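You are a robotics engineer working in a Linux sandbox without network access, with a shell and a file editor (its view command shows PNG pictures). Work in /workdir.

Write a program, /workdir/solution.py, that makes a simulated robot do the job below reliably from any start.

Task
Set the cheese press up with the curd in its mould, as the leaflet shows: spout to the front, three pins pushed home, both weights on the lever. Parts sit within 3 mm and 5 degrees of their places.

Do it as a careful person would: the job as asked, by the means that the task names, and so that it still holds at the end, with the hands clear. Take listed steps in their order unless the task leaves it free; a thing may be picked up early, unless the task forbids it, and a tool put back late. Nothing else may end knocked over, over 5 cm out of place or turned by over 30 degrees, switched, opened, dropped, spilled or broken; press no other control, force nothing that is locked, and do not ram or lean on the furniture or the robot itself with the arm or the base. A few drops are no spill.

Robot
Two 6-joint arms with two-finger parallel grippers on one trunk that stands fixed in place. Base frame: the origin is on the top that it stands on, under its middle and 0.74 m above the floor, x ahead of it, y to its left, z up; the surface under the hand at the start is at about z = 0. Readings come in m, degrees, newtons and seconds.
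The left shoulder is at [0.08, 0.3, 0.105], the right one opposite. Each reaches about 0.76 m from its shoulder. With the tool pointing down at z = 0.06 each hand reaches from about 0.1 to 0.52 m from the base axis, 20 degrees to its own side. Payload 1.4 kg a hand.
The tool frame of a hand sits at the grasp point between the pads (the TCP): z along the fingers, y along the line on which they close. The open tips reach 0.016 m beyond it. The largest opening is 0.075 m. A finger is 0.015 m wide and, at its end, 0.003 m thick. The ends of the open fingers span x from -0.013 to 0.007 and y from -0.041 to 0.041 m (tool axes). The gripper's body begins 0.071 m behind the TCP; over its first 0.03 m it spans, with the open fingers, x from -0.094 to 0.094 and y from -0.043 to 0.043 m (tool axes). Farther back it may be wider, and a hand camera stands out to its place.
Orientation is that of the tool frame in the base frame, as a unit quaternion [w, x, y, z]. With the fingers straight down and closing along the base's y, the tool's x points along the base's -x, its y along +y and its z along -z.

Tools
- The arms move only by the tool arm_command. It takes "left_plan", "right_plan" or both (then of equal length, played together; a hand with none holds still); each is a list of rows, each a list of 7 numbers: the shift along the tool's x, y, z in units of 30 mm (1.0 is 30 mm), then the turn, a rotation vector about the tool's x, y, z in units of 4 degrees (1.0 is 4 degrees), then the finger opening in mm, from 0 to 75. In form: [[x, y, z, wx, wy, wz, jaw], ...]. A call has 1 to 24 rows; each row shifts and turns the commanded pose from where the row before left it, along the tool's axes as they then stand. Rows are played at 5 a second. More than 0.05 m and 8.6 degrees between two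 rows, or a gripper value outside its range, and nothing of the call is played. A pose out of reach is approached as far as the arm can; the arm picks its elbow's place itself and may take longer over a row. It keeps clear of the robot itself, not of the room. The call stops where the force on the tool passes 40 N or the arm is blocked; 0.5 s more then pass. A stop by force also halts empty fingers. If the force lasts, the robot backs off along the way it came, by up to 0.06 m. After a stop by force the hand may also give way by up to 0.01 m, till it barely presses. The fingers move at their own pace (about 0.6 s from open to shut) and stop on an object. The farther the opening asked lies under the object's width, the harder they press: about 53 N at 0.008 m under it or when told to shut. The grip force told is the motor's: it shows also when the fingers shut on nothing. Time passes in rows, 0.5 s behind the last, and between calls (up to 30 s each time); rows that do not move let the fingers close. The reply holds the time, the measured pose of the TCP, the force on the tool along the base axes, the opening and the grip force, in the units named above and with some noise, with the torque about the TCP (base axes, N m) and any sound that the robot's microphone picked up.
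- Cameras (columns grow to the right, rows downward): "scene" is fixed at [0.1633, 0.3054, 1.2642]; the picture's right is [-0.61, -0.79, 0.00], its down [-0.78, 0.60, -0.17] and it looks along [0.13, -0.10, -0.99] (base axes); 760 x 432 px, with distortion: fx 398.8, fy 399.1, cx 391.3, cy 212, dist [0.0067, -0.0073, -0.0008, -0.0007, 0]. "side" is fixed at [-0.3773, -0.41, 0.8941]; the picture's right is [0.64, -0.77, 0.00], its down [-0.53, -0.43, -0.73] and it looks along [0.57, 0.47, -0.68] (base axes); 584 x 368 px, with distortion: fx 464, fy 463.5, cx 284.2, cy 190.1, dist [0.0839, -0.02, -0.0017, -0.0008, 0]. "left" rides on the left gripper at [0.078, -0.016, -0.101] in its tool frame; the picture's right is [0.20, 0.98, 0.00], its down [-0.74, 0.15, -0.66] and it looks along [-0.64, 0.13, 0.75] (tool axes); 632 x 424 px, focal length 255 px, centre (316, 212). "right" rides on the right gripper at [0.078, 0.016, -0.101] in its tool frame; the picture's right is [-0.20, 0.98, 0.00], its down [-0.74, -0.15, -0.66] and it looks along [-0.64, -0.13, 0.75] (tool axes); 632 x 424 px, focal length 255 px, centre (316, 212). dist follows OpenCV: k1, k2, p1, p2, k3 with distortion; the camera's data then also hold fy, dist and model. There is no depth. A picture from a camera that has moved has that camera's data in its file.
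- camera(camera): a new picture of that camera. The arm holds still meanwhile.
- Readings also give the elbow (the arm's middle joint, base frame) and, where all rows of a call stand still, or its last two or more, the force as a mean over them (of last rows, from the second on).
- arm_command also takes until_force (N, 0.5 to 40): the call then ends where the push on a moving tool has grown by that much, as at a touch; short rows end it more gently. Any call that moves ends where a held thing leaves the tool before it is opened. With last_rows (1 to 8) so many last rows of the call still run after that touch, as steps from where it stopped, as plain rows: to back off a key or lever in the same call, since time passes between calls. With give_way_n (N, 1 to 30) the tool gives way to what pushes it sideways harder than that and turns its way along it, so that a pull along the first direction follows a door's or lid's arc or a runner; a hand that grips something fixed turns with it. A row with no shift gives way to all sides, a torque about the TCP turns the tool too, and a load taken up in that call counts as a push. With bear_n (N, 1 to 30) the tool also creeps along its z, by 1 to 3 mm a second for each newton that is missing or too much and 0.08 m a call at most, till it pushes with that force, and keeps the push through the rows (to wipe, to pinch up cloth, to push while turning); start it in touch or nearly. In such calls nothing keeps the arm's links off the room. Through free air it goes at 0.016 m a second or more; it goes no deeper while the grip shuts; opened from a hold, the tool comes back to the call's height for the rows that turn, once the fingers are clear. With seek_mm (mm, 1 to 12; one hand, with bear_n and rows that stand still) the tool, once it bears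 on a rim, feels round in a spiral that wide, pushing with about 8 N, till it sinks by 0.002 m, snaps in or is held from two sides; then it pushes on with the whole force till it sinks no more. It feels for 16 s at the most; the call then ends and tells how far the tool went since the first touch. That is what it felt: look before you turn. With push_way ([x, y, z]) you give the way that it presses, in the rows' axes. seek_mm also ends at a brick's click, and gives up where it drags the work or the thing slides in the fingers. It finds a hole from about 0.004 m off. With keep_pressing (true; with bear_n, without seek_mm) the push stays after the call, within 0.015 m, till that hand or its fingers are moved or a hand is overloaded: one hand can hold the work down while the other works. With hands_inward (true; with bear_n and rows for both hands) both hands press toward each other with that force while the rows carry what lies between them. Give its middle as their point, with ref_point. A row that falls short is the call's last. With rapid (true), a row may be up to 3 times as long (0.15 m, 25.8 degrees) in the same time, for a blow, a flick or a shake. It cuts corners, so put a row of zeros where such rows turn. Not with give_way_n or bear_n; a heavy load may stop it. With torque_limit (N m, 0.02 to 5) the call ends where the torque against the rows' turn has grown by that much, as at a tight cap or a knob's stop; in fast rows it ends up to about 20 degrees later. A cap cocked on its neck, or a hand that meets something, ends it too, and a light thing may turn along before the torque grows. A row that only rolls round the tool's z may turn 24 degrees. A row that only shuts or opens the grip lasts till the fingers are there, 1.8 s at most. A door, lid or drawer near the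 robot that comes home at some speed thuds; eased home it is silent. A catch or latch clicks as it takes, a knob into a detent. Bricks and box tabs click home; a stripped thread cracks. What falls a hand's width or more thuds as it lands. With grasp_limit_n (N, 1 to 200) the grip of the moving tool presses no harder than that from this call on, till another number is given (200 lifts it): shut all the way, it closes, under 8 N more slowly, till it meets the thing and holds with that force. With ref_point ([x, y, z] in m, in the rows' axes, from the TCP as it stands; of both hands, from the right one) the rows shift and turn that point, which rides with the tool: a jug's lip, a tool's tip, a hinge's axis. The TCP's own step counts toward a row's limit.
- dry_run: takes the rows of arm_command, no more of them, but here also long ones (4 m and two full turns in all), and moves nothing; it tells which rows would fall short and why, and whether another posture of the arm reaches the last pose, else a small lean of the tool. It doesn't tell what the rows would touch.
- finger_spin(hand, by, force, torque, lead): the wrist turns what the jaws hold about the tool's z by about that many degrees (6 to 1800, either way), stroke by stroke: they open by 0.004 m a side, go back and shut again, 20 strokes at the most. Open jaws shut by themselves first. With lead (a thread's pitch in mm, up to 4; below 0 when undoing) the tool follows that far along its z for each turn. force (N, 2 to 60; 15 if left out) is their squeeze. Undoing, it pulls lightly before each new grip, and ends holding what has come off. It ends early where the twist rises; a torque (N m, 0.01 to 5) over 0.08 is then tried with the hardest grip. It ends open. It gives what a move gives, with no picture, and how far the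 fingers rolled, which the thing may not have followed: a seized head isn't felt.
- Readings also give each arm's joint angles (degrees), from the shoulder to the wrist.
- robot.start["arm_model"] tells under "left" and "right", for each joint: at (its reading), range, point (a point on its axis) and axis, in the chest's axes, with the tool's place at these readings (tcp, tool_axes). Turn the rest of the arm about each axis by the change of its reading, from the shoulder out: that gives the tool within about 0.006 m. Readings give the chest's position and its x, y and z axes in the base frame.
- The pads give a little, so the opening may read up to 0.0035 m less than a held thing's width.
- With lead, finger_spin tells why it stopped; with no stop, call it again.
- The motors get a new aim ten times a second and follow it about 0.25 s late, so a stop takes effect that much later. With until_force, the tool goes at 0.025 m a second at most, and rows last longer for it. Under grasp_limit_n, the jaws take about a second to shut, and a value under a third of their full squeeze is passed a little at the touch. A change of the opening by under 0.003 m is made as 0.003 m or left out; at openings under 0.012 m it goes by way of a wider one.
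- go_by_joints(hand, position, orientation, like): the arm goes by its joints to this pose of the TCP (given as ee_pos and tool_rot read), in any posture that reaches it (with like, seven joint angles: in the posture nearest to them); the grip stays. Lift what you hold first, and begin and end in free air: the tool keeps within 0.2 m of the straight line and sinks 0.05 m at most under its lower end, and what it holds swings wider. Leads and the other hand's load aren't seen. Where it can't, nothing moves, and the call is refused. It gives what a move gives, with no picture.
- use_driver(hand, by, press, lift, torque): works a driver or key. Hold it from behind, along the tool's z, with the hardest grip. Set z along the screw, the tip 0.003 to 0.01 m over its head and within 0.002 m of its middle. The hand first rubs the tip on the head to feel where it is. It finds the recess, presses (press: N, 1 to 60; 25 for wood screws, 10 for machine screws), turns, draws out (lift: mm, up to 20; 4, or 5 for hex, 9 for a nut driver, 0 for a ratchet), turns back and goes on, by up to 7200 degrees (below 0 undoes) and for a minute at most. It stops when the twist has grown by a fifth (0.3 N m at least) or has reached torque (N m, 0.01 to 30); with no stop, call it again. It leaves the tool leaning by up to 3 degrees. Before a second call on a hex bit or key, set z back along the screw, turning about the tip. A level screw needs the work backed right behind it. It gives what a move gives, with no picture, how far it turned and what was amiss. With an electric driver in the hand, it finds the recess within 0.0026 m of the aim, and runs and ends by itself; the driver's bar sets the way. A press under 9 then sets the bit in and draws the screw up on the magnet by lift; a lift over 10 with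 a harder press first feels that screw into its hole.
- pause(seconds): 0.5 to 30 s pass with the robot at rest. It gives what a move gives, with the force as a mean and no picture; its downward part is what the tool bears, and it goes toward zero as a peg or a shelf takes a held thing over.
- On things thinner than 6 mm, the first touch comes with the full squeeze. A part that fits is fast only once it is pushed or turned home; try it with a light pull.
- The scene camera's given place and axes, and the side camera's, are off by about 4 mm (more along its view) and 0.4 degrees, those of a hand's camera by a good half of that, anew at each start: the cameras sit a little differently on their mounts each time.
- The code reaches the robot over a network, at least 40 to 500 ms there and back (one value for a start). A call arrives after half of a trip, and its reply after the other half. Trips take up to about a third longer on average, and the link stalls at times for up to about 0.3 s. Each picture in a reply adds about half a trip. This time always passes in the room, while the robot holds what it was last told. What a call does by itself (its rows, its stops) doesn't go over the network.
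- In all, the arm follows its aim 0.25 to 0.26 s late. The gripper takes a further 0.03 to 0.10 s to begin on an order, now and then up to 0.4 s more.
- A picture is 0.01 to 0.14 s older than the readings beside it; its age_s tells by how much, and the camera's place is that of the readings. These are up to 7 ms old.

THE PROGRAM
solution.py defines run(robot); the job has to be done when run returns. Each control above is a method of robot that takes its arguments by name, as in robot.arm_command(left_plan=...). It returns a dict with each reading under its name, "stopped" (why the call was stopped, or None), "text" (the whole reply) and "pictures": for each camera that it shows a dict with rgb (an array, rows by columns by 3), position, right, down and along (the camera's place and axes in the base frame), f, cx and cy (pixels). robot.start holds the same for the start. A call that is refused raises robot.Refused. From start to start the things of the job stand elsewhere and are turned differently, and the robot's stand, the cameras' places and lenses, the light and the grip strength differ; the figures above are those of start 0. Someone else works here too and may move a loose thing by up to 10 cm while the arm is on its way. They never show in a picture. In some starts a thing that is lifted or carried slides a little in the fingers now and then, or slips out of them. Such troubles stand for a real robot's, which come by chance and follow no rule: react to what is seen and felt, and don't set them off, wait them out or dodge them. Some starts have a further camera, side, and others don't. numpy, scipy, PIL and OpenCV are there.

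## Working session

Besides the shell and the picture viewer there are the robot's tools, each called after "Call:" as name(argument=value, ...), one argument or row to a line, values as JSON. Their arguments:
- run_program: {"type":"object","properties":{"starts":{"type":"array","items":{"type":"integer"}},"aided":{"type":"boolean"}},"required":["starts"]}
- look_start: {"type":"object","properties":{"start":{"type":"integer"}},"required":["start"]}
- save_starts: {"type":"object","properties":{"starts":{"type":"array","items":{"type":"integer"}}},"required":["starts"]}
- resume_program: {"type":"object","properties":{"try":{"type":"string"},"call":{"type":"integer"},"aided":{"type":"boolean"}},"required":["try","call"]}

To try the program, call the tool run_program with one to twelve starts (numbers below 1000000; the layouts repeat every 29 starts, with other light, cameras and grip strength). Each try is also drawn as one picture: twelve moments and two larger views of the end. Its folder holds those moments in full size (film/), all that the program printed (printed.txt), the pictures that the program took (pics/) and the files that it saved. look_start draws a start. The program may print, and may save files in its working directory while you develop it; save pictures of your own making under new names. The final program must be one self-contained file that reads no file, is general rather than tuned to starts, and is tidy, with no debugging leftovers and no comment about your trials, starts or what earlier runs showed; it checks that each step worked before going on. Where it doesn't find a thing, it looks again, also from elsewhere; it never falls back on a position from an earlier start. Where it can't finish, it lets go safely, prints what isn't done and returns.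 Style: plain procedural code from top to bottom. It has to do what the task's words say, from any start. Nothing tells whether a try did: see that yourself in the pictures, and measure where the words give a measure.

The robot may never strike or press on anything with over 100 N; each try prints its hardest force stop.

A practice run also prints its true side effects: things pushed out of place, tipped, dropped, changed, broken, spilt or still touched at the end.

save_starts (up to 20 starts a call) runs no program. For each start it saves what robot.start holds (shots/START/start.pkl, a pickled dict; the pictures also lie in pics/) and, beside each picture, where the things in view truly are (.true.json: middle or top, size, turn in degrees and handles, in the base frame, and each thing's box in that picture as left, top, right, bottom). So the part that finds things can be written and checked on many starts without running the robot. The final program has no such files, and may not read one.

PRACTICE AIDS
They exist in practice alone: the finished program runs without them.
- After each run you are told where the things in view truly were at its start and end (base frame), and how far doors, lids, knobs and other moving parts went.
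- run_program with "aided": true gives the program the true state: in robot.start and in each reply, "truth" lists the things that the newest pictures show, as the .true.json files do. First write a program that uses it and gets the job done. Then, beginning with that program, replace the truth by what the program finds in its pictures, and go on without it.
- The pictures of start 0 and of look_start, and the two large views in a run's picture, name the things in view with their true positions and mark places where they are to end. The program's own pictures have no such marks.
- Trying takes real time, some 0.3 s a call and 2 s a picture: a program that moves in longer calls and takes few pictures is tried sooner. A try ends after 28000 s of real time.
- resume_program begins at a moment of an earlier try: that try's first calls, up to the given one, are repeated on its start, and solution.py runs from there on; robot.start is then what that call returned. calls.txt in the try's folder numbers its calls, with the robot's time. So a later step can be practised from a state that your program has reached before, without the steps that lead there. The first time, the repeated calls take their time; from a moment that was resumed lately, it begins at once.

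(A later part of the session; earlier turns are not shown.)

View /workdir/v/a.png

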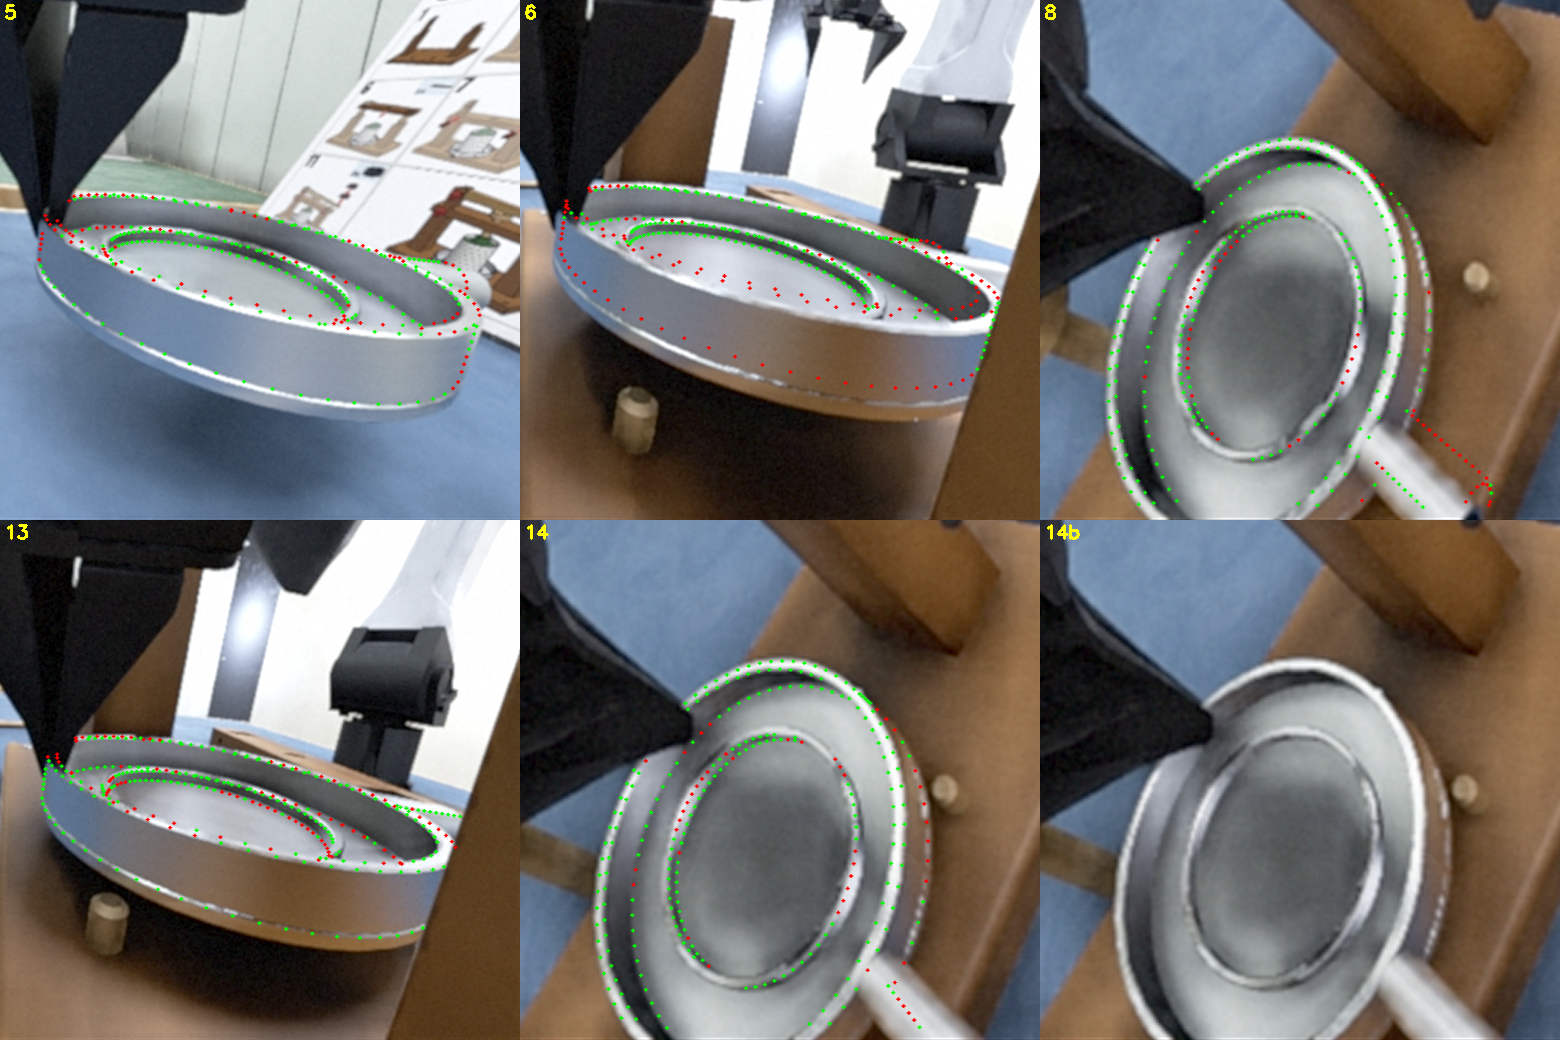

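```bash
cd /workdir && ls && wc -l s/*.py && cat mk.sh && cat drop.py && cat dbg.py
```

```text
ba.pkl
ba.py
c1.py
c2.py
dbg.py
dev.py
drop.py
e1.py
e2.py
ed.py
fit.py
g1.py
g10.py
g11.py
g12.py
g13.py
g14.py
g2.py
g3.py
g4.py
g5.py
g6.py
g7.py
g8.py
g9.py
gh.py
kin.py
lg.sh
mk.sh
models.py
mont.py
o1.txt
o2.txt
old
p1.py
p2.py
p3.py
p4.py
params.json
pics
res.sh
rf.py
rt.py
runs
s
shots
show.py
sl.py
sm.sh
solution.py
src
start0
t1.py
t10.py
t11.py
t12.py
t2.py
t3.py
t4.py
t5.py
t6.py
t7.py
t8.py
t9.py
up.py
v
vs.py
wr.py
x0.py
x1.py
    95 s/a_geom.py
   115 s/b_shape.py
   142 s/c_parts.py
   172 s/d_vision.py
   112 s/e_arm.py
   193 s/f_plan.py
   278 s/g_move.py
   270 s/h_find.py
   202 s/i_grips.py
   201 s/j_hands.py
   251 s/k_seat.py
   185 s/m_run.py
  2216 total
#!/bin/sh
cd /workdir; cat s/*.py dbg.py "$@" > solution.py; python3 -c "import ast;ast.parse(open('solution.py').read())"


import random
DROPPED=set(); RND=random.Random()
_travel=travel
def travel(job,arm,goal):
    th=arm['holds']
    if th and STEP[0] not in DROPPED and not other(job,arm)['holds'] and RND.random()<DROP.get(th['kind'],0):
        DROPPED.add(STEP[0]); path=route(job,arm,goal,20*MM)
        if path is not None:
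            rows=paced(arm['hand'],path,0.02); n=max(int(len(rows)*RND.uniform(0.05,0.9)),2); arm['aim']=arm['q']
            play(job,arm,rows[:n-1]); log('DROP',th['kind'],tool(arm)[:3,3]*1e3)
            arm['jaw']=min(arm['gap']+14,75); play(job,arm,rows[n-1:n]); set_jaw(job,arm,arm['jaw']); set_jaw(job,arm,0); set_jaw(job,arm,0)
            raise failure(arm,'the arm was stopped: test drop',goal)
    return _travel(job,arm,goal)
_search=search
def search(job,thing,view):
    T=_search(job,thing,view)
    if thing['upset']:
        c=[t for t in TRUTH.get('now',[]) if t['name'].split()[-1]==thing['kind']]
        log('  upset', '' if T is None else verr(thing,T)+' up %.0f'%np.degrees(np.arccos(T[2,2])), [np.round(np.array(t['centre'])*1e3).astype(int).tolist() for t in c])
    return T
def run(robot):
    job,step=new_job(Spy(robot)),LEAFLET[0]; RND.seed(int(abs(robot.start['left_ee_pos'][0])*1e5)+int(robot.start['pictures']['scene']['rgb'].sum()))
    get_bearings(job)
    for step in LEAFLET:
        if (step['onto'] and step['onto'] not in job['parts']) or (step['name'] in('plunger','lever','lever pin') and not all(s['name'] in job['parts'] for s in LEAFLET[:LEAFLET.index(step)])): continue
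        log('=====', step['name']); keep(job, step)
        try:
            arms=do_step(job,step)
            if step['onto']=='mould': keep_seated(job,LEAFLET[1],arms)
        except Setback as e:
            print('Stopped',e); clear_hands(job,step)
    clear_hands(job,step)
    print('Not done:',[s['name'] for s in LEAFLET if s['name'] not in job['parts']])
DROP={k:0.5 for k in KINDS}
import pickle
np.set_printoptions(precision=2,suppress=True,linewidth=200)
SHOW=np.array([1e3,1e3,1e3,57.3,57.3,57.3])
LOG=open('log.txt','w') if 'dev' not in globals().get('MODE','') else None
def log(*a):
    s=' '.join(('%.2f'%x if isinstance(x,float) else '['+' '.join('%.1f'%y for y in x.ravel())+']' if isinstance(x,np.ndarray) else str(x)) for x in a)
    print(s,file=LOG,flush=True)
SNAPS=[]
def snap(job,view,items):
    SNAPS.append(1); d={k:v for k,v in view.items() if k!='lab'}
    d['rgb']=(cv2.cvtColor(view['lab'],cv2.COLOR_Lab2RGB)*255).astype(np.uint8) if 'rgb' not in view else view['rgb']
    pickle.dump((d,[(t['kind'],T) for t,T in items],[(t['kind'],pose_of(job,t)) for t in job['things'] if t['T'] is not None and not any(t is u for u,_ in items)]),open('snap%03d.pkl'%len(SNAPS),'wb')); log('   snap',len(SNAPS))
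_make_view=make_view
def make_view(p): return dict(_make_view(p),rgb=p['rgb'])
_route=route
def route(job,arm,goal,m):
    p=_route(job,arm,goal,m)
    if LOG: pickle.dump((CALLS[0],strip(job),arm['hand'],goal,p),open('route.pkl','ab'))
    return p
TRUTH={}
CALLS=[0]; CMD={}; STEP=['']
class Spy:
    def __init__(s,r):
        s.r=r; s.Refused=r.Refused; s.start=r.start
        for h in SIDE: CMD[h]=read_pose(r.start,h)
    def __getattr__(s,n):
        def f(**k):
            CALLS[0]+=1
            out=getattr(s.r,n)(**k)
            if out.get('truth') and n=='camera': TRUTH['now']=out['truth']
            if n=='arm_command':
                for h in SIDE:
                    if h+'_plan' in k:
                        for r in k[h+'_plan']: CMD[h]=CMD[h]@pose(np.array(r[:3])*0.03,Rotation.from_rotvec(np.radians(np.array(r[3:6])*4)).as_matrix())
                        P=read_pose(out,h); d,a=apart(P,CMD[h])
                        pickle.dump((CALLS[0],STEP[0],h,len(k[h+'_plan']),solve_joints(h,CMD[h]),solve_joints(h,P),out[h+'_contact_force'],out[h+'_ft_torque'],out['stopped']),open('k.pkl','ab'))
                        odd=[l for l in out['text'].split('\n') if ':' not in l[:22]]
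                        if out['stopped'] or a>9 or 'short' in out['text'] or 'reach' in out['text']: log('ODD call',CALLS[0],h,d*1e3,a,solve_joints(h,P),' '.join(odd)[:260])
                        if out['stopped']: CMD[h]=P
            return out
        return f
def strip(job): return {k:v for k,v in job.items() if k not in('robot','arms')}|{'arms':{h:dict(a,lens={k:v for k,v in a['lens'].items() if k not in('lab','rgb','maps')}) for h,a in job['arms'].items()}}
def keep(job,step):
    STEP[0]=step['name']; log('call',CALLS[0]); pickle.dump((strip(job),CALLS[0],dict(CMD)),open('job_%s.pkl'%step['name'].replace(' ','_'),'wb'))
MID={'tray':(-13,0,9),'mould':(0,0,39),'curd':(0,0,29),'follower':(0,0,17),'beam':(0,0,12),'pin':(0,0,0),'plunger':(0,0,37),'lever':(0,0,27.5),'weight':(0,0,8.5)}
def verr(thing,T):
    k=thing['kind']; p=place(T,np.array(MID[k])*MM); c=[t for t in TRUTH.get('now',[]) if t['name'].split()[-1]==k]
    if not c: return ''
    t=min(c,key=lambda t:np.linalg.norm(p-t['centre'])); a=(np.degrees(np.arctan2(T[1,0],T[0,0]))-t['yaw']-90+90)%180-90
    return 'E['+' '.join('%.1f'%x for x in (p-t['centre'])*1e3)+(' y%.1f]'%a if len(KINDS[k]['turns'])<3 else ']')
```

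```bash
cd /workdir && cat s/c_parts.py s/g_move.py
```

```text
# ---------------------------------------------------------------- the things of the job (sizes in millimetres)

POST_Y, BASE_TOP, SHOULDER, LOW_HOLE, HIGH_HOLE = 100.2, 22.0, 140.0, 152.3, 205.6
PIVOT_Y, PIVOT_Z, PEG_Y, PEG_SEAT = 114.0, 13.1, -121.1, 14.3
DOWN = pose(R=np.diag([-1.0, 1.0, -1.0]))
SPOUT = shifted(join(drum(6.8, 54, 82, METAL, OUTLINE, 1), rim(5.8, 82, 1, -1, BLACK)), at(0, 0, 10) @ ry(-90))


def press_shape():
    S = [box(-67, 67, -139.6, 139.6, 0, BASE_TOP, WOOD, radius=2), cross_hole(12.5, POST_Y, HIGH_HOLE, 4.1)]
    for s in (1, -1):
        S += [box(-22.6, 22.6, s * POST_Y - 17.7, s * POST_Y + 17.7, 17, SHOULDER, WOOD, radius=1.5), cross_hole(12.5, s * POST_Y, LOW_HOLE, 4.1),
              hull(slab(7.6 * s, 12.5 * s, 88.4, 112, 138) + slab(7.6 * s, 12.5 * s, 88.4, 112, 222.3) + slab(7.6 * s, 10.7 * s, 90.2, 110.2, 225), WOOD)]
        for u in (1, -1):
            S += [shifted(drum(3.9, 20, 30.5, WOOD), at(42.9 * u, 42.9 * s, 0)), shifted(rim(3.5, 22.8, 1, 1, ANY), at(54.1 * u, 127.3 * s, 0))]
    return join(*S, hull(slab(-12.5, 12.5, -112, -88.4, 138) + slab(-12.5, 12.5, -112, -88.4, 170.5) + slab(-10.7, 10.7, -110.2, -90.2, 173.2), WOOD),
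                shape(solids=[solid(slab(-12.5, 12.5, 87, 113.4, 138) + slab(-12.5, 12.5, 87, 113.4, 191))]),
                block(-12.5, 12.5, -112, -88.4, 138, 173.2), block(-12.5, 12.5, 88.4, 112, 138, 225))


def tray_shape():
    inside = [rim(r, z, 1, out, METAL, NOOK) for r, z, out in ((52.9, 4.5, -1), (34, 4.5, -1), (34, 8.6, -1), (36.1, 8.6, 1))]
    return join(tube(52.9, 56, 3.9, 18, METAL), *inside, SPOUT, dict(drum(56, 0, 3.9, METAL), edges=np.zeros((0, 15))), block(-56, 56, -56, 56, 0, 18, 56))


def beam_shape():
    S = [box(-23, 23, -130, 130, 0, 24, WOOD, CREASE)]
    for z, up in ((24, 1), (0, -1)):
        S.append(rim(8.25, z, up, -1, WOOD))
        sides = join(line((13.6, -12.7, z), (13.6, 12.7, z), up * UP, (-1, 0, 0), WOOD), line((-13.6, 12.7, z), (13.6, 12.7, z), up * UP, (0, -1, 0), WOOD))
        S += [shifted(sides, at(0, y, 0) @ rz(turn)) for y in (POST_Y, -POST_Y) for turn in (0, 180)]
    return join(*S, cross_hole(23, POST_Y, 12, 4.1), cross_hole(23, -POST_Y, 12, 4.1))


def lever_shape():
    body = hull([(x, y, z) for x in (-7, 7) for y, z in ((136, 0), (136, 27.5), (93.7, 27.5), (-136, 10.5), (-136, 0))], WOOD, CREASE)
    body['edges'] = body['edges'][np.sum(body['edges'][:, 6:9] * body['edges'][:, 9:12], 1) < 0.9]
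    peg = join(drum(3.55, 13, 54.6, ANY, OUTLINE, 1.5), drum(12, 11.1, PEG_SEAT, ANY))
    return join(body, cross_hole(7, PIVOT_Y, PIVOT_Z, 4.15), shifted(peg, at(0, PEG_Y, 0)), *[block(-7, 7, y, y + 68, 0, z) for y, z in ((68, 27.5), (0, 25), (-68, 20), (-136, 15))])


def leaflet_shape():
    sheet = hull([(x, y, z) for y in (-212, 212) for x, z in ((-94, 0), (-92, 0), (57, 262), (59, 262))], PALE)
    return join(sheet, shifted(block(0, 40, -212, 212, 0, 303), at(-94, 0, 0) @ ry(30)), block(0, 97, -212, 212, 0, 160))


def pinches(spots, z, width, leans, frame=np.eye(4), floor=3.0, cost=0.0, best_lean=20):
    """Grips at these spots along the frame's x: closing along its y, leaning about that, with the tips above the floor.
    Each is the tool's pose, the width between the pads and a cost."""
    out = []
    for x in spots:
        for lean in leans:
            c, s = np.cos(np.radians(lean)), np.sin(np.radians(lean))
            height = max(z, floor + 5 * c + max(7 * s, -6 * s))
            out.append((frame @ at(x, 0, height) @ ry(-lean) @ DOWN @ at(0, 0, -11), width, cost + (x / 130) ** 2 + ((lean - best_lean) / 110) ** 2))
    return out


def flat_pinches(spots, thickness):
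    """Grips on a long part's top and bottom faces, with the tool level. They can be taken only in the air."""
    return [grip for y in spots for side in (90, -90) for roll in (90, -90)
            for grip in pinches([0], -2, thickness, range(-45, 46, 15), at(0, y, thickness / 2) @ rz(side) @ rx(roll), -99, (y / 200) ** 2, 0)]


def filling(form):
    """Balls (x, y, z, radius) that fill a shape's blocks."""
    balls = []
    for B, half, corner in form['blocks']:
        r = min(half.min(), 12 * MM)
        steps = [np.linspace(r - h, h - r, int(np.ceil((h - r) / max(r, 7 * MM) * 1.1)) + 1) for h in half]
        P = np.stack(np.meshgrid(*steps), -1).reshape(-1, 3)
        if corner:
            P[:, :2] *= np.minimum(1, (corner - r) / np.maximum(np.linalg.norm(P[:, :2], axis=1), 1e-9))[:, None]
        balls.append(np.c_[place(B, P), np.full(len(P), 1.15 * r)])
    return np.vstack(balls)


def kind(form, turns=(0,), grips=(), squeeze=200, rests=(np.eye(4),)):
    """A sort of thing: its shape, the turns that leave it the same, its grips, how hard it may be squeezed (N) and how it can lie."""
    poses, widths, costs = (np.array([grip[k] for grip in grips], float) for k in range(3))
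    return {'shape': form, 'balls': filling(form), 'turns': rz(np.array(turns, float)), 'rests': rests,
            'grips': poses, 'widths': widths, 'costs': costs, 'squeeze': squeeze}


def catalogue():
    round_, leans, steep, upright = range(0, 360, 15), range(-40, 51, 5), (-60, -50, -40, 50, 60), np.eye(4)
    by_rim = [grip for a in range(0, 360, 15) if abs(a - 90) > 35 for turn in (0, 180)
              for grip in pinches([0], 0, 3, range(-10, 41, 10), rz(a) @ at(0, 54.4, 0) @ rz(turn) @ at(-4, 0, 0), 6.5)]
    by_head = [grip for turn in (0, 180) for grip in pinches([0], 0, 16, range(-30, 36, 5), at(-27, 0, 0) @ rz(turn), -5.5, best_lean=0)]
    by_head += [(rx(roll) @ at(0, 0, 3) @ G, width, cost + 0.7) for roll in (-22, 22) for G, width, cost in by_head[::2]]
    beam_grips = pinches(range(-90, 91, 15), 10, 46, leans, rz(90), 4) + flat_pinches((-50, -25, 25, 50), 24)
    lever_grips = [grip for turn in (90, -90) for grip in pinches(range(-75, 76, 15), 11, 14, leans, rz(turn), 3)] + flat_pinches((50, 62), 25)
    by_peg = [grip for turn in (0, 180) for grip in pinches([0], 30, 7, range(-10, 51, 5), at(0, PEG_Y, 0) @ rz(turn), cost=0.7)]
    by_disc = pinches([0], 5, 58, [s * lean for s in (1, -1) for lean in range(90, 151, 15)], floor=-99, best_lean=0)
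    pin = join(box(-39, -11.5, -7.9, 7.9, -7.8, 7.8, RED, CREASE, 1), shifted(drum(3.95, -13, 39, WOOD, OUTLINE, 2.5), ry(90)))
    return {
        'press': kind(press_shape()),
        'tray': kind(tray_shape(), grips=by_rim),
        'mould': kind(tube(29.5, 33, 0, 78, PALE, OUTLINE, 1.1), round_, pinches([0], 52, 66, [*range(-10, 46, 5), *steep]), 20, (upright, at(-39, 0, 33) @ ry(90))),
        'curd': kind(drum(28.2, 0, 58, CREAM, OUTLINE, 4.2), round_, pinches([0], 45, 58, [*range(0, 41, 5), *steep]), 5.2,
                     (upright, at(0, 0, 6), at(-29, 0, 28.2) @ ry(90))),
        'follower': kind(join(drum(29.1, 0, 9.8, GREEN, CREASE, 0.6), drum(13.9, 9, 34, GREEN, OUTLINE, 1.5)), round_, pinches([0], 24, 28, range(-10, 46, 5)) + by_disc,
                         rests=(upright, at(-9, 0, 29.6) @ ry(122), at(0, 0, 34) @ ry(180))),
        'beam': kind(beam_shape(), (0, 180), beam_grips, rests=(upright, at(-12, 0, 23) @ ry(90))),
        'pin': kind(pin, grips=by_head, rests=(at(0, 0, 8),)),
        'plunger': kind(join(drum(20, 58.4, 74, WOOD, OUTLINE, 1.6), drum(7.9, 0, 62, WOOD, OUTLINE, 3)), round_,
                        pinches([0], 63, 40, [*range(-10, 50, 5), *steep, 70, 80, -70, -80], floor=56), rests=(upright, at(-40, 0, 7.1) @ ry(77.7))),
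        'lever': kind(lever_shape(), grips=lever_grips + by_peg, rests=(upright, *[at(-13 * s, 0, 9.6) @ rx(-1.1) @ ry(90 * s) for s in (1, -1)])),
        'weight': kind(join(drum(26, 0, 17, BLACK, OUTLINE, 0.9), rim(4.8, 17, 1, -1, BLACK)), round_, pinches([0], 0, 52, range(-10, 51, 5), floor=2.5)),
        'leaflet': kind(leaflet_shape()),
        'plunger stand': kind(box(-28, 28, -28, 28, 0, 26, DARK), (0, 90, 180, 270)),
        'curd stand': kind(drum(40, 0, 6, PALE, OUTLINE), round_),
    }


def leaflet_step(name, sort, seat, entries, way=UP, onto=None, stop=0.0, lead=3.0, through=None):
    """A part goes to its seat on the press, or on the part of an earlier step. It comes from the given way, meets
    openings at the entries and is let go at the stop (both in mm before the seat). The arm is soft, so it presses
    the harder the farther its aim runs ahead of the part: the lead (mm) is the most that this may be."""
    return {'name': name, 'kind': sort, 'seat': seat, 'entries': entries, 'way': np.array(way, float), 'onto': onto, 'stop': stop, 'lead': lead, 'through': through}


KINDS = catalogue()
FRONT = (-1, 0, 0)
OTHER_END_UP = {'mould': at(0, 0, 78) @ ry(180), 'curd': at(0, 0, 58) @ ry(180), 'beam': at(0, 0, 24) @ ry(180)}
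MEETS = {'lever': (0, PIVOT_Y, PIVOT_Z), 'pin': (25, 0, 0), 'beam': (0, 0, 12), 'tray': (-30, 0, 9)}
LEAFLET = [
    leaflet_step('tray', 'tray', at(0, 0, BASE_TOP), (9,)),
    leaflet_step('mould', 'mould', at(0, 0, 4), (4.6,), onto='tray'),
    leaflet_step('curd', 'curd', at(0, 0, 0), (78, 62), onto='mould', stop=45),
    leaflet_step('follower', 'follower', at(0, 0, 58), (20,), onto='mould', stop=2),
    leaflet_step('beam', 'beam', at(0, 0, SHOULDER), (85, 33)),
    leaflet_step('left pin', 'pin', at(-11.5, POST_Y, LOW_HOLE - SHOULDER), (50.5,), FRONT, 'beam', lead=9),
    leaflet_step('right pin', 'pin', at(-11.5, -POST_Y, LOW_HOLE - SHOULDER), (50.5,), FRONT, 'beam', lead=9),
    leaflet_step('plunger', 'plunger', at(0, 0, -22), (46,), onto='beam', stop=1.5),
    leaflet_step('lever', 'lever', at(0, POST_Y - PIVOT_Y, HIGH_HOLE - PIVOT_Z), (32.5,), lead=5),
    leaflet_step('lever pin', 'pin', at(-1, POST_Y, HIGH_HOLE), (50.5,), FRONT, lead=9, through='lever'),
    leaflet_step('first weight', 'weight', at(0, PEG_Y, PEG_SEAT), (41,), onto='lever', stop=1.5),
    leaflet_step('second weight', 'weight', at(0, PEG_Y, PEG_SEAT + 17), (24,), onto='lever', stop=1.5),
]


# ---------------------------------------------------------------- moving

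class Setback(Exception):
    """A step did not go as meant; the message says how."""


def failure(arm, message, q=None):
    """A setback that has to do with the arm's posture, which is then avoided for the rest of the step."""
    arm['failures'].append(arm['q'] if q is None else q)
    return Setback(message)


def read_pose(reply, hand):
    w, x, y, z = reply[hand + '_tool_rot']
    return pose(reply[hand + '_ee_pos'], Rotation.from_quat([x, y, z, w]).as_matrix())


def note(job, reply):
    for hand, arm in job['arms'].items():
        arm['q'] = solve_joints(hand, read_pose(reply, hand))
        arm['gap'] = reply[hand + '_finger_gap'] / MM
        arm['force'] = np.array(reply[hand + '_contact_force'])
    job['sound'] = reply.get('sound')
    if 'click' in reply.get('text', '') or 'thud' in reply.get('text', ''): log('SOUND', reply['text'][-150:])
    return reply


def new_arm(start, hand):
    view, T = make_view(start['pictures'][hand]), read_pose(start, hand)
    given = inv(T) @ view['T']
    return {'hand': hand, 'lens': view, 'given mount': given, 'mount': given, 'cal': CAL_MEAN.copy(), 'spread': np.diag(CAL_SIGMA ** 2),
            'shift': np.eye(4), 'sights': [], 'failures': [], 'aim': solve_joints(hand, T), 'jaw': 75.0, 'holds': None, 'grip': None}


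def play(job, arm, aims, **options):
    """Moves the motors' aim through these joint angles, one to a row."""
    hand = arm['hand']
    for i in range(0, len(aims), 24):
        T = link_frames(hand, np.vstack([arm['aim'], aims[i:i + 24]]))[6]
        steps = inv(T[:-1]) @ T[1:]
        rows = np.c_[steps[:, :3, 3] / 0.03, np.degrees(rotvec(steps)) / 4, np.full(len(steps), arm['jaw'])]
        reply = note(job, job['robot'].arm_command(**{hand + '_plan': rows.tolist()}, **options))
        if 'out of reach' in reply['text']:
            reply = dict(reply, stopped=reply['stopped'] or 'out of reach')
        arm['aim'] = arm['q'] if reply['stopped'] else aims[i:i + 24][-1]
        if reply['stopped']:
            break
    return reply


def paced(hand, path, step):
    """Rows along a path of joint angles, each moving the tool by about one step at most, gently at both ends."""
    q = np.vstack([np.linspace(a, b, 20, endpoint=False) for a, b in zip(path, path[1:])] + [path[-1]])
    T = link_frames(hand, q)[6]
    steps = inv(T[:-1]) @ T[1:]
    effort = np.maximum(np.linalg.norm(steps[:, :3, 3], axis=1), np.linalg.norm(rotvec(steps), axis=1) * 0.3)
    s = np.r_[0, np.cumsum(effort + 1e-9)]
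    pace = np.r_[0.4, np.ones(int(s[-1] / step)), 0.5, 0.2]
    marks = np.cumsum(pace) / pace.sum() * s[-1]
    return np.stack([np.interp(marks, s, q[:, j]) for j in range(6)], -1)


def travel(job, arm, goal):
    """Goes to these joint readings by a free way. Tight stretches are taken slowly and in pieces, each from the readings."""
    for margin in (28 * MM, 20 * MM, 13 * MM, 8 * MM):
        path = route(job, arm, goal, margin)
        if path is not None:
            break
    else:
        raise failure(arm, 'no free way for the %s arm' % arm['hand'], goal)
    rows = paced(arm['hand'], path, 0.012)
    tight = clearance(arm, rows, *surroundings(job, arm)) < 21 * MM
    log('travel', arm['hand'], margin * 1e3, len(path), len(rows), tight.sum())
    while len(rows):
        n = 4 if tight[:3].any() else np.argmax(np.r_[tight, True, True][1:]) + 1
        n = len(rows) if len(rows) < n + 3 else n
        arm['aim'] = arm['q']
        reply = play(job, arm, paced(arm['hand'], np.vstack([arm['q'], rows[:n]]), 0.014 if tight[:3].any() or gentle(arm) else 0.03))
        if reply['stopped']:
            raise failure(arm, 'the %s arm was stopped: %s' % (arm['hand'], reply['stopped']), goal)
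        if np.abs(arm['q'] - rows[n - 1]).max() > 8:
            raise failure(arm, 'the %s arm has not kept to its way' % arm['hand'], goal)
        rows, tight = rows[n:], tight[n:]
    arm['shift'] = np.eye(4)


def line_to(arm, T):
    now = tool(arm)
    q = joints_for(arm, np.array([nudged(now, offset(T, now) * s) for s in np.linspace(0, 1, 7)]))
    if joint_room(q).min() < -1.5:
        raise failure(arm, 'out of the %s arm\'s reach' % arm['hand'])
    return q


def glide(job, arm, T, step=0.015, **options):
    """Moves the tool straight to T."""
    q = line_to(arm, T)
    return play(job, arm, paced(arm['hand'], q + arm['aim'] - q[0], step), **options)


def set_jaw(job, arm, mm, **options):
    arm['jaw'] = float(np.clip(mm, 0, 75))
    return play(job, arm, np.array([arm['aim']] * 2), **options)


# ---------------------------------------------------------------- looking with the hand cameras

def arm_solids(arm, whole=True):
    """What an arm hides from a camera: its fingers and gripper and, for any camera but its own, all the rest."""
    F = true_frames(arm, arm['q'])
    parts = [(6, finger_shape(arm['gap']))] + whole * [(k, box(*size, ANY)) for k, size in LINK_BOXES]
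    return [planes @ inv(F[k]) for k, form in parts for planes in form['solids']]


def placed(job, arm, view):
    view.update(T=tool(arm) @ mount(arm), arms=arm_solids(arm, False) + arm_solids(other(job, arm)))
    return view


def hand_view(job, arm):
    view = make_view(job['robot'].camera(camera=arm['hand'])['pictures'][arm['hand']])
    arm['q'] = solve_joints(arm['hand'], view['T'] @ inv(arm['given mount']))
    return placed(job, arm, view)


def seat_camera(arm, view):
    """Corrects the camera's place on the gripper by where the fingers show."""
    view = dict(view, T=arm['given mount'], arms=[])
    fit = align([view], finger_shape(arm['gap']), [], view['T'][:3, 3], loose(2.2, 0.22), (16, 7, 4, 3))
    if fit['share'] > 0.8:
        arm['mount'] = inv(fit['move']) @ arm['given mount']
    return fit['share'] > 0.8


def pose_of(job, thing):
    return next((tool(arm) @ arm['grip'] for arm in job['arms'].values() if arm['holds'] is thing), thing['T'])


def shape_of(job, thing):
    form = KINDS[thing['kind']]['shape']
    for arm in job['arms'].values():
        if arm['holds'] is thing and thing['kind'] == 'curd':
            form = squashed(form, arm['grip'][1, :3], min(arm['gap'] / arm['width'], 1))
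    return shifted(form, pose_of(job, thing))


def solids(job, without):
    return [planes for thing in job['things'] if thing is not without and thing['T'] is not None for planes in shape_of(job, thing)['solids']]


def sight(job, arm, view, least=0.6, lasting=True):
    """Calibrates the arm by how the press shows in its picture; while the arm pushes, only for the moment."""
    about, press = tool(arm)[:3, 3], job['press']
    _, J = camera_slopes(arm, arm['q'], about)
    basis = np.linalg.cholesky(J @ arm['spread'] @ J.T + loose(0.8, 0.2) ** 2)
    doubt = 255 * (np.linalg.norm(basis[3:]) + np.linalg.norm(basis[:3]) / 0.2)
    reaches = (50, 20, 8, 4, 3) if doubt > 10 else (16, 7, 4, 3) if doubt > 4.5 else (7, 4, 3)
    fit = align([view], shape_of(job, press), solids(job, press), about, basis, reaches)
    if fit['share'] < 0.75:
        wider = align([view], shape_of(job, press), solids(job, press), about, 2.5 * basis, (reaches[0] + 12,) + reaches)
        fit, basis = (wider, 2.5 * basis) if wider['share'] > fit['share'] + 0.08 else (fit, basis)
    log('sight', arm['hand'], fit['share'], fit['count'], doubt, offset(fit['move'] @ pose(about), pose(about)) * SHOW)
    if fit['share'] < least or fit['count'] < 40:
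        return False
    seen = inv(fit['move']) @ view['T']
    if lasting:
        arm['sights'].append((arm['q'], seen, about, inv(basis).T @ (fit['info'] - np.eye(6)) @ inv(basis) / 3))
        recalibrate(arm)
    arm['shift'] = seen @ inv(tool(arm) @ mount(arm)) @ arm['shift']
    placed(job, arm, view)
    return True


def viewpoints(job, arm, spots, nearest, farthest, avoid=()):
    """Joint readings, well above the table, from which the hand's camera has most of these spots in view: first squarely, then askance."""
    rng, found = np.random.default_rng(0), []
    blocks = obstacles(job) + arm_blocks(other(job, arm)) + block(-2000, 2000, -2000, 2000, 0, 70)['blocks'] + list(avoid)
    for rolled, panned, lowered, margin in ((70, 18, -8, 33 * MM), (130, 44, 8, 28 * MM), (130, 44, 8, 28 * MM)):
        bearing, slant, roll, pan, tilt, distance = rng.uniform((0, 92, -rolled, -panned, -33, nearest), (360, 165, rolled, panned, lowered, farthest), (30000, 6)).T
        camera = pose(spots.mean(0)) @ rz(bearing) @ rx(slant) @ pose(np.outer(distance, -UP)) @ rz(roll) @ ry(pan) @ rx(tilt)
        q = joints_for(arm, camera @ inv(mount(arm)))
        Y = np.einsum('nmi,nij->nmj', spots - camera[:, None, :3, 3], camera[:, :3, :3])
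        shown = (np.abs(Y[..., 0]) < 1.1 * Y[..., 2]) & (Y[..., 1] > -0.75 * Y[..., 2]) & (Y[..., 1] < 0.2 * Y[..., 2])
        q = q[(joint_room(q) > 5) & (shown.mean(1) > 0.6) & np.all([np.abs(q - failed).max(1) > 15 for failed in arm['failures']], 0)][:2000]
        found += list(q[clearance(arm, q, 75, blocks) > margin])
        if len(found) > 100:
            break
    return np.reshape(found, (-1, 6))


def insight(view, form, blockers, about):
    """What a look from this view would tell of a shape's pose near a point. Distance along the view is never seen well."""
    e = visible_edges(view, view['T'], form, blockers + view['arms'])
    J, ray = np.c_[e['slope'], np.cross(e['X'] - about, e['slope'])] @ loose(1.5, 1.2), np.r_[unit(about - view['T'][:3, 3]), 0, 0, 0]
    return inv(inv(J.T @ J / 3 + 1e-3 * np.eye(6)) + np.outer(ray, ray))


def view_from(job, arm, step, thing, avoid=()):
    """Takes the hand to where its camera best adds to what the other one shows of a part and its seat. Tells whether it got there."""
    spot, rated, mate = meeting_point(step, pose_of(job, thing)), [], other(job, arm)
    q = viewpoints(job, arm, spot[None], 0.12, 0.4, avoid)[:120]
    forms = [(shape_of(job, subject), solids(job, subject)) for subject in (thing, job['parts'].get(step['onto'], job['press']))]
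    known = [np.eye(6) + 0.3 * insight(placed(job, mate, dict(mate['lens'])), *form, spot) * bool(mate['holds']) for form in forms]
    matters = np.r_[1.4 - 0.8 * np.abs(step['way']) + (3 * (step['kind'] == 'lever'), 0, 0), 0.8, 0.8, 0.8]
    for joints in q:
        view = placed(job, dict(arm, q=joints), dict(arm['lens']))
        doubts = sum(np.diag(inv(before + insight(view, *form, spot))) for form, before in zip(forms, known))
        rated.append(doubts @ matters + np.abs(joints - arm['q']).max() / 600)
    for best in np.argsort(rated)[:4]:
        if route(job, arm, q[best], 20 * MM) is not None:
            log('view from', arm['hand'], len(q), rated[best])
            travel(job, arm, q[best])
            return True
    return False


def calibrate(job, arm):
    """Sights the press from several sides, each time from where the arm is least sure of itself."""
    press = job['press']['T']
    spots = place(press, MM * np.array([(x, y, 20) for x in (-67, 67) for y in (-120, 0, 120)] + [(0, y, z) for y in (POST_Y, -POST_Y) for z in (80, 150)]))
    q, sights = viewpoints(job, arm, spots, 0.17, 0.33), 0
    for _ in range(min(len(q), 12)):
        J = camera_slopes(arm, q, np.tile(place(press, (0, 0, 0.1)), (len(q), 1)))[1] / np.diag(loose(0.7, 0.15))[:, None]
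        gain = np.linalg.slogdet(np.eye(6) + J @ arm['spread'] @ np.swapaxes(J, 1, 2))[1]
        best = np.argmax(gain * (sights > 0) - np.abs(q - arm['q']).max(1) / 150)
        travel(job, arm, q[best])
        q = np.delete(q, best, 0)
        view = hand_view(job, arm)
        if arm['mount'] is arm['given mount'] and seat_camera(arm, view):
            placed(job, arm, view)
        sights += sight(job, arm, view, 0.75)
        if sights == 7:
            break
    if sights < 3:
        raise Setback('the %s hand does not make out the press' % arm['hand'])


def home_in(job, arm, T, within=0.5 * MM, tries=5):
    """Glides to T and corrects what the joints' friction leaves."""
    for _ in range(tries):
        reply = glide(job, arm, T)
        distance, angle = apart(tool(arm), T)
        if reply['stopped'] or (distance < within and angle < within * 600):
            break
    return reply


def sight_part(job, arm, view, part):
    """Corrects the arm for the moment by how a seated part shows in its picture."""
    about = tool(arm)[:3, 3]
    fit = align([view], shape_of(job, part), solids(job, part), about, loose(1.5, 0.15), (5, 3))
    if fit['share'] > 0.5:
        arm['shift'] = inv(fit['move']) @ arm['shift']
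        placed(job, arm, view)


def measure(job, thing, views, basis, reaches, about=None, T=None):
    """Fits a thing's pose to the views, from where it was last seen or from T; gives the fit and that pose."""
    now = pose_of(job, thing)
    T = now if T is None else T
    fit = align(views, shifted(shape_of(job, thing), T @ inv(now)), solids(job, thing), T[:3, 3] if about is None else about, basis, reaches)
    fit['turn seen'], T = turn_to_spout(job, thing, views, fit['move'] @ T) if thing['kind'] == 'tray' else (True, fit['move'] @ T)
    return fit, T


def turn_to_spout(job, tray, views, T):
    """The tray is round but for its spout. Tells whether that shows, and turns the tray's pose until it fits too."""
    blockers, best, found = solids(job, tray) + shifted(KINDS['tray']['shape'], T)['solids'], 0.4, T
    for turn in (0, -5, 5, -10, 10, -16, 16, -22, 22):
        fit = align(views, shifted(SPOUT, T @ rz(turn)), blockers, T[:3, 3], np.radians(4) * np.r_[0, 0, 0, T[:3, 2]][:, None], (16, 7, 4))
        score = fit['share'] * min(fit['count'] / 16, 1) - abs(turn) / 120
        if score > best:
            best, found = score, fit['move'] @ T @ rz(turn)
        if best > 0.6:
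            break
    return best > 0.4, found
```

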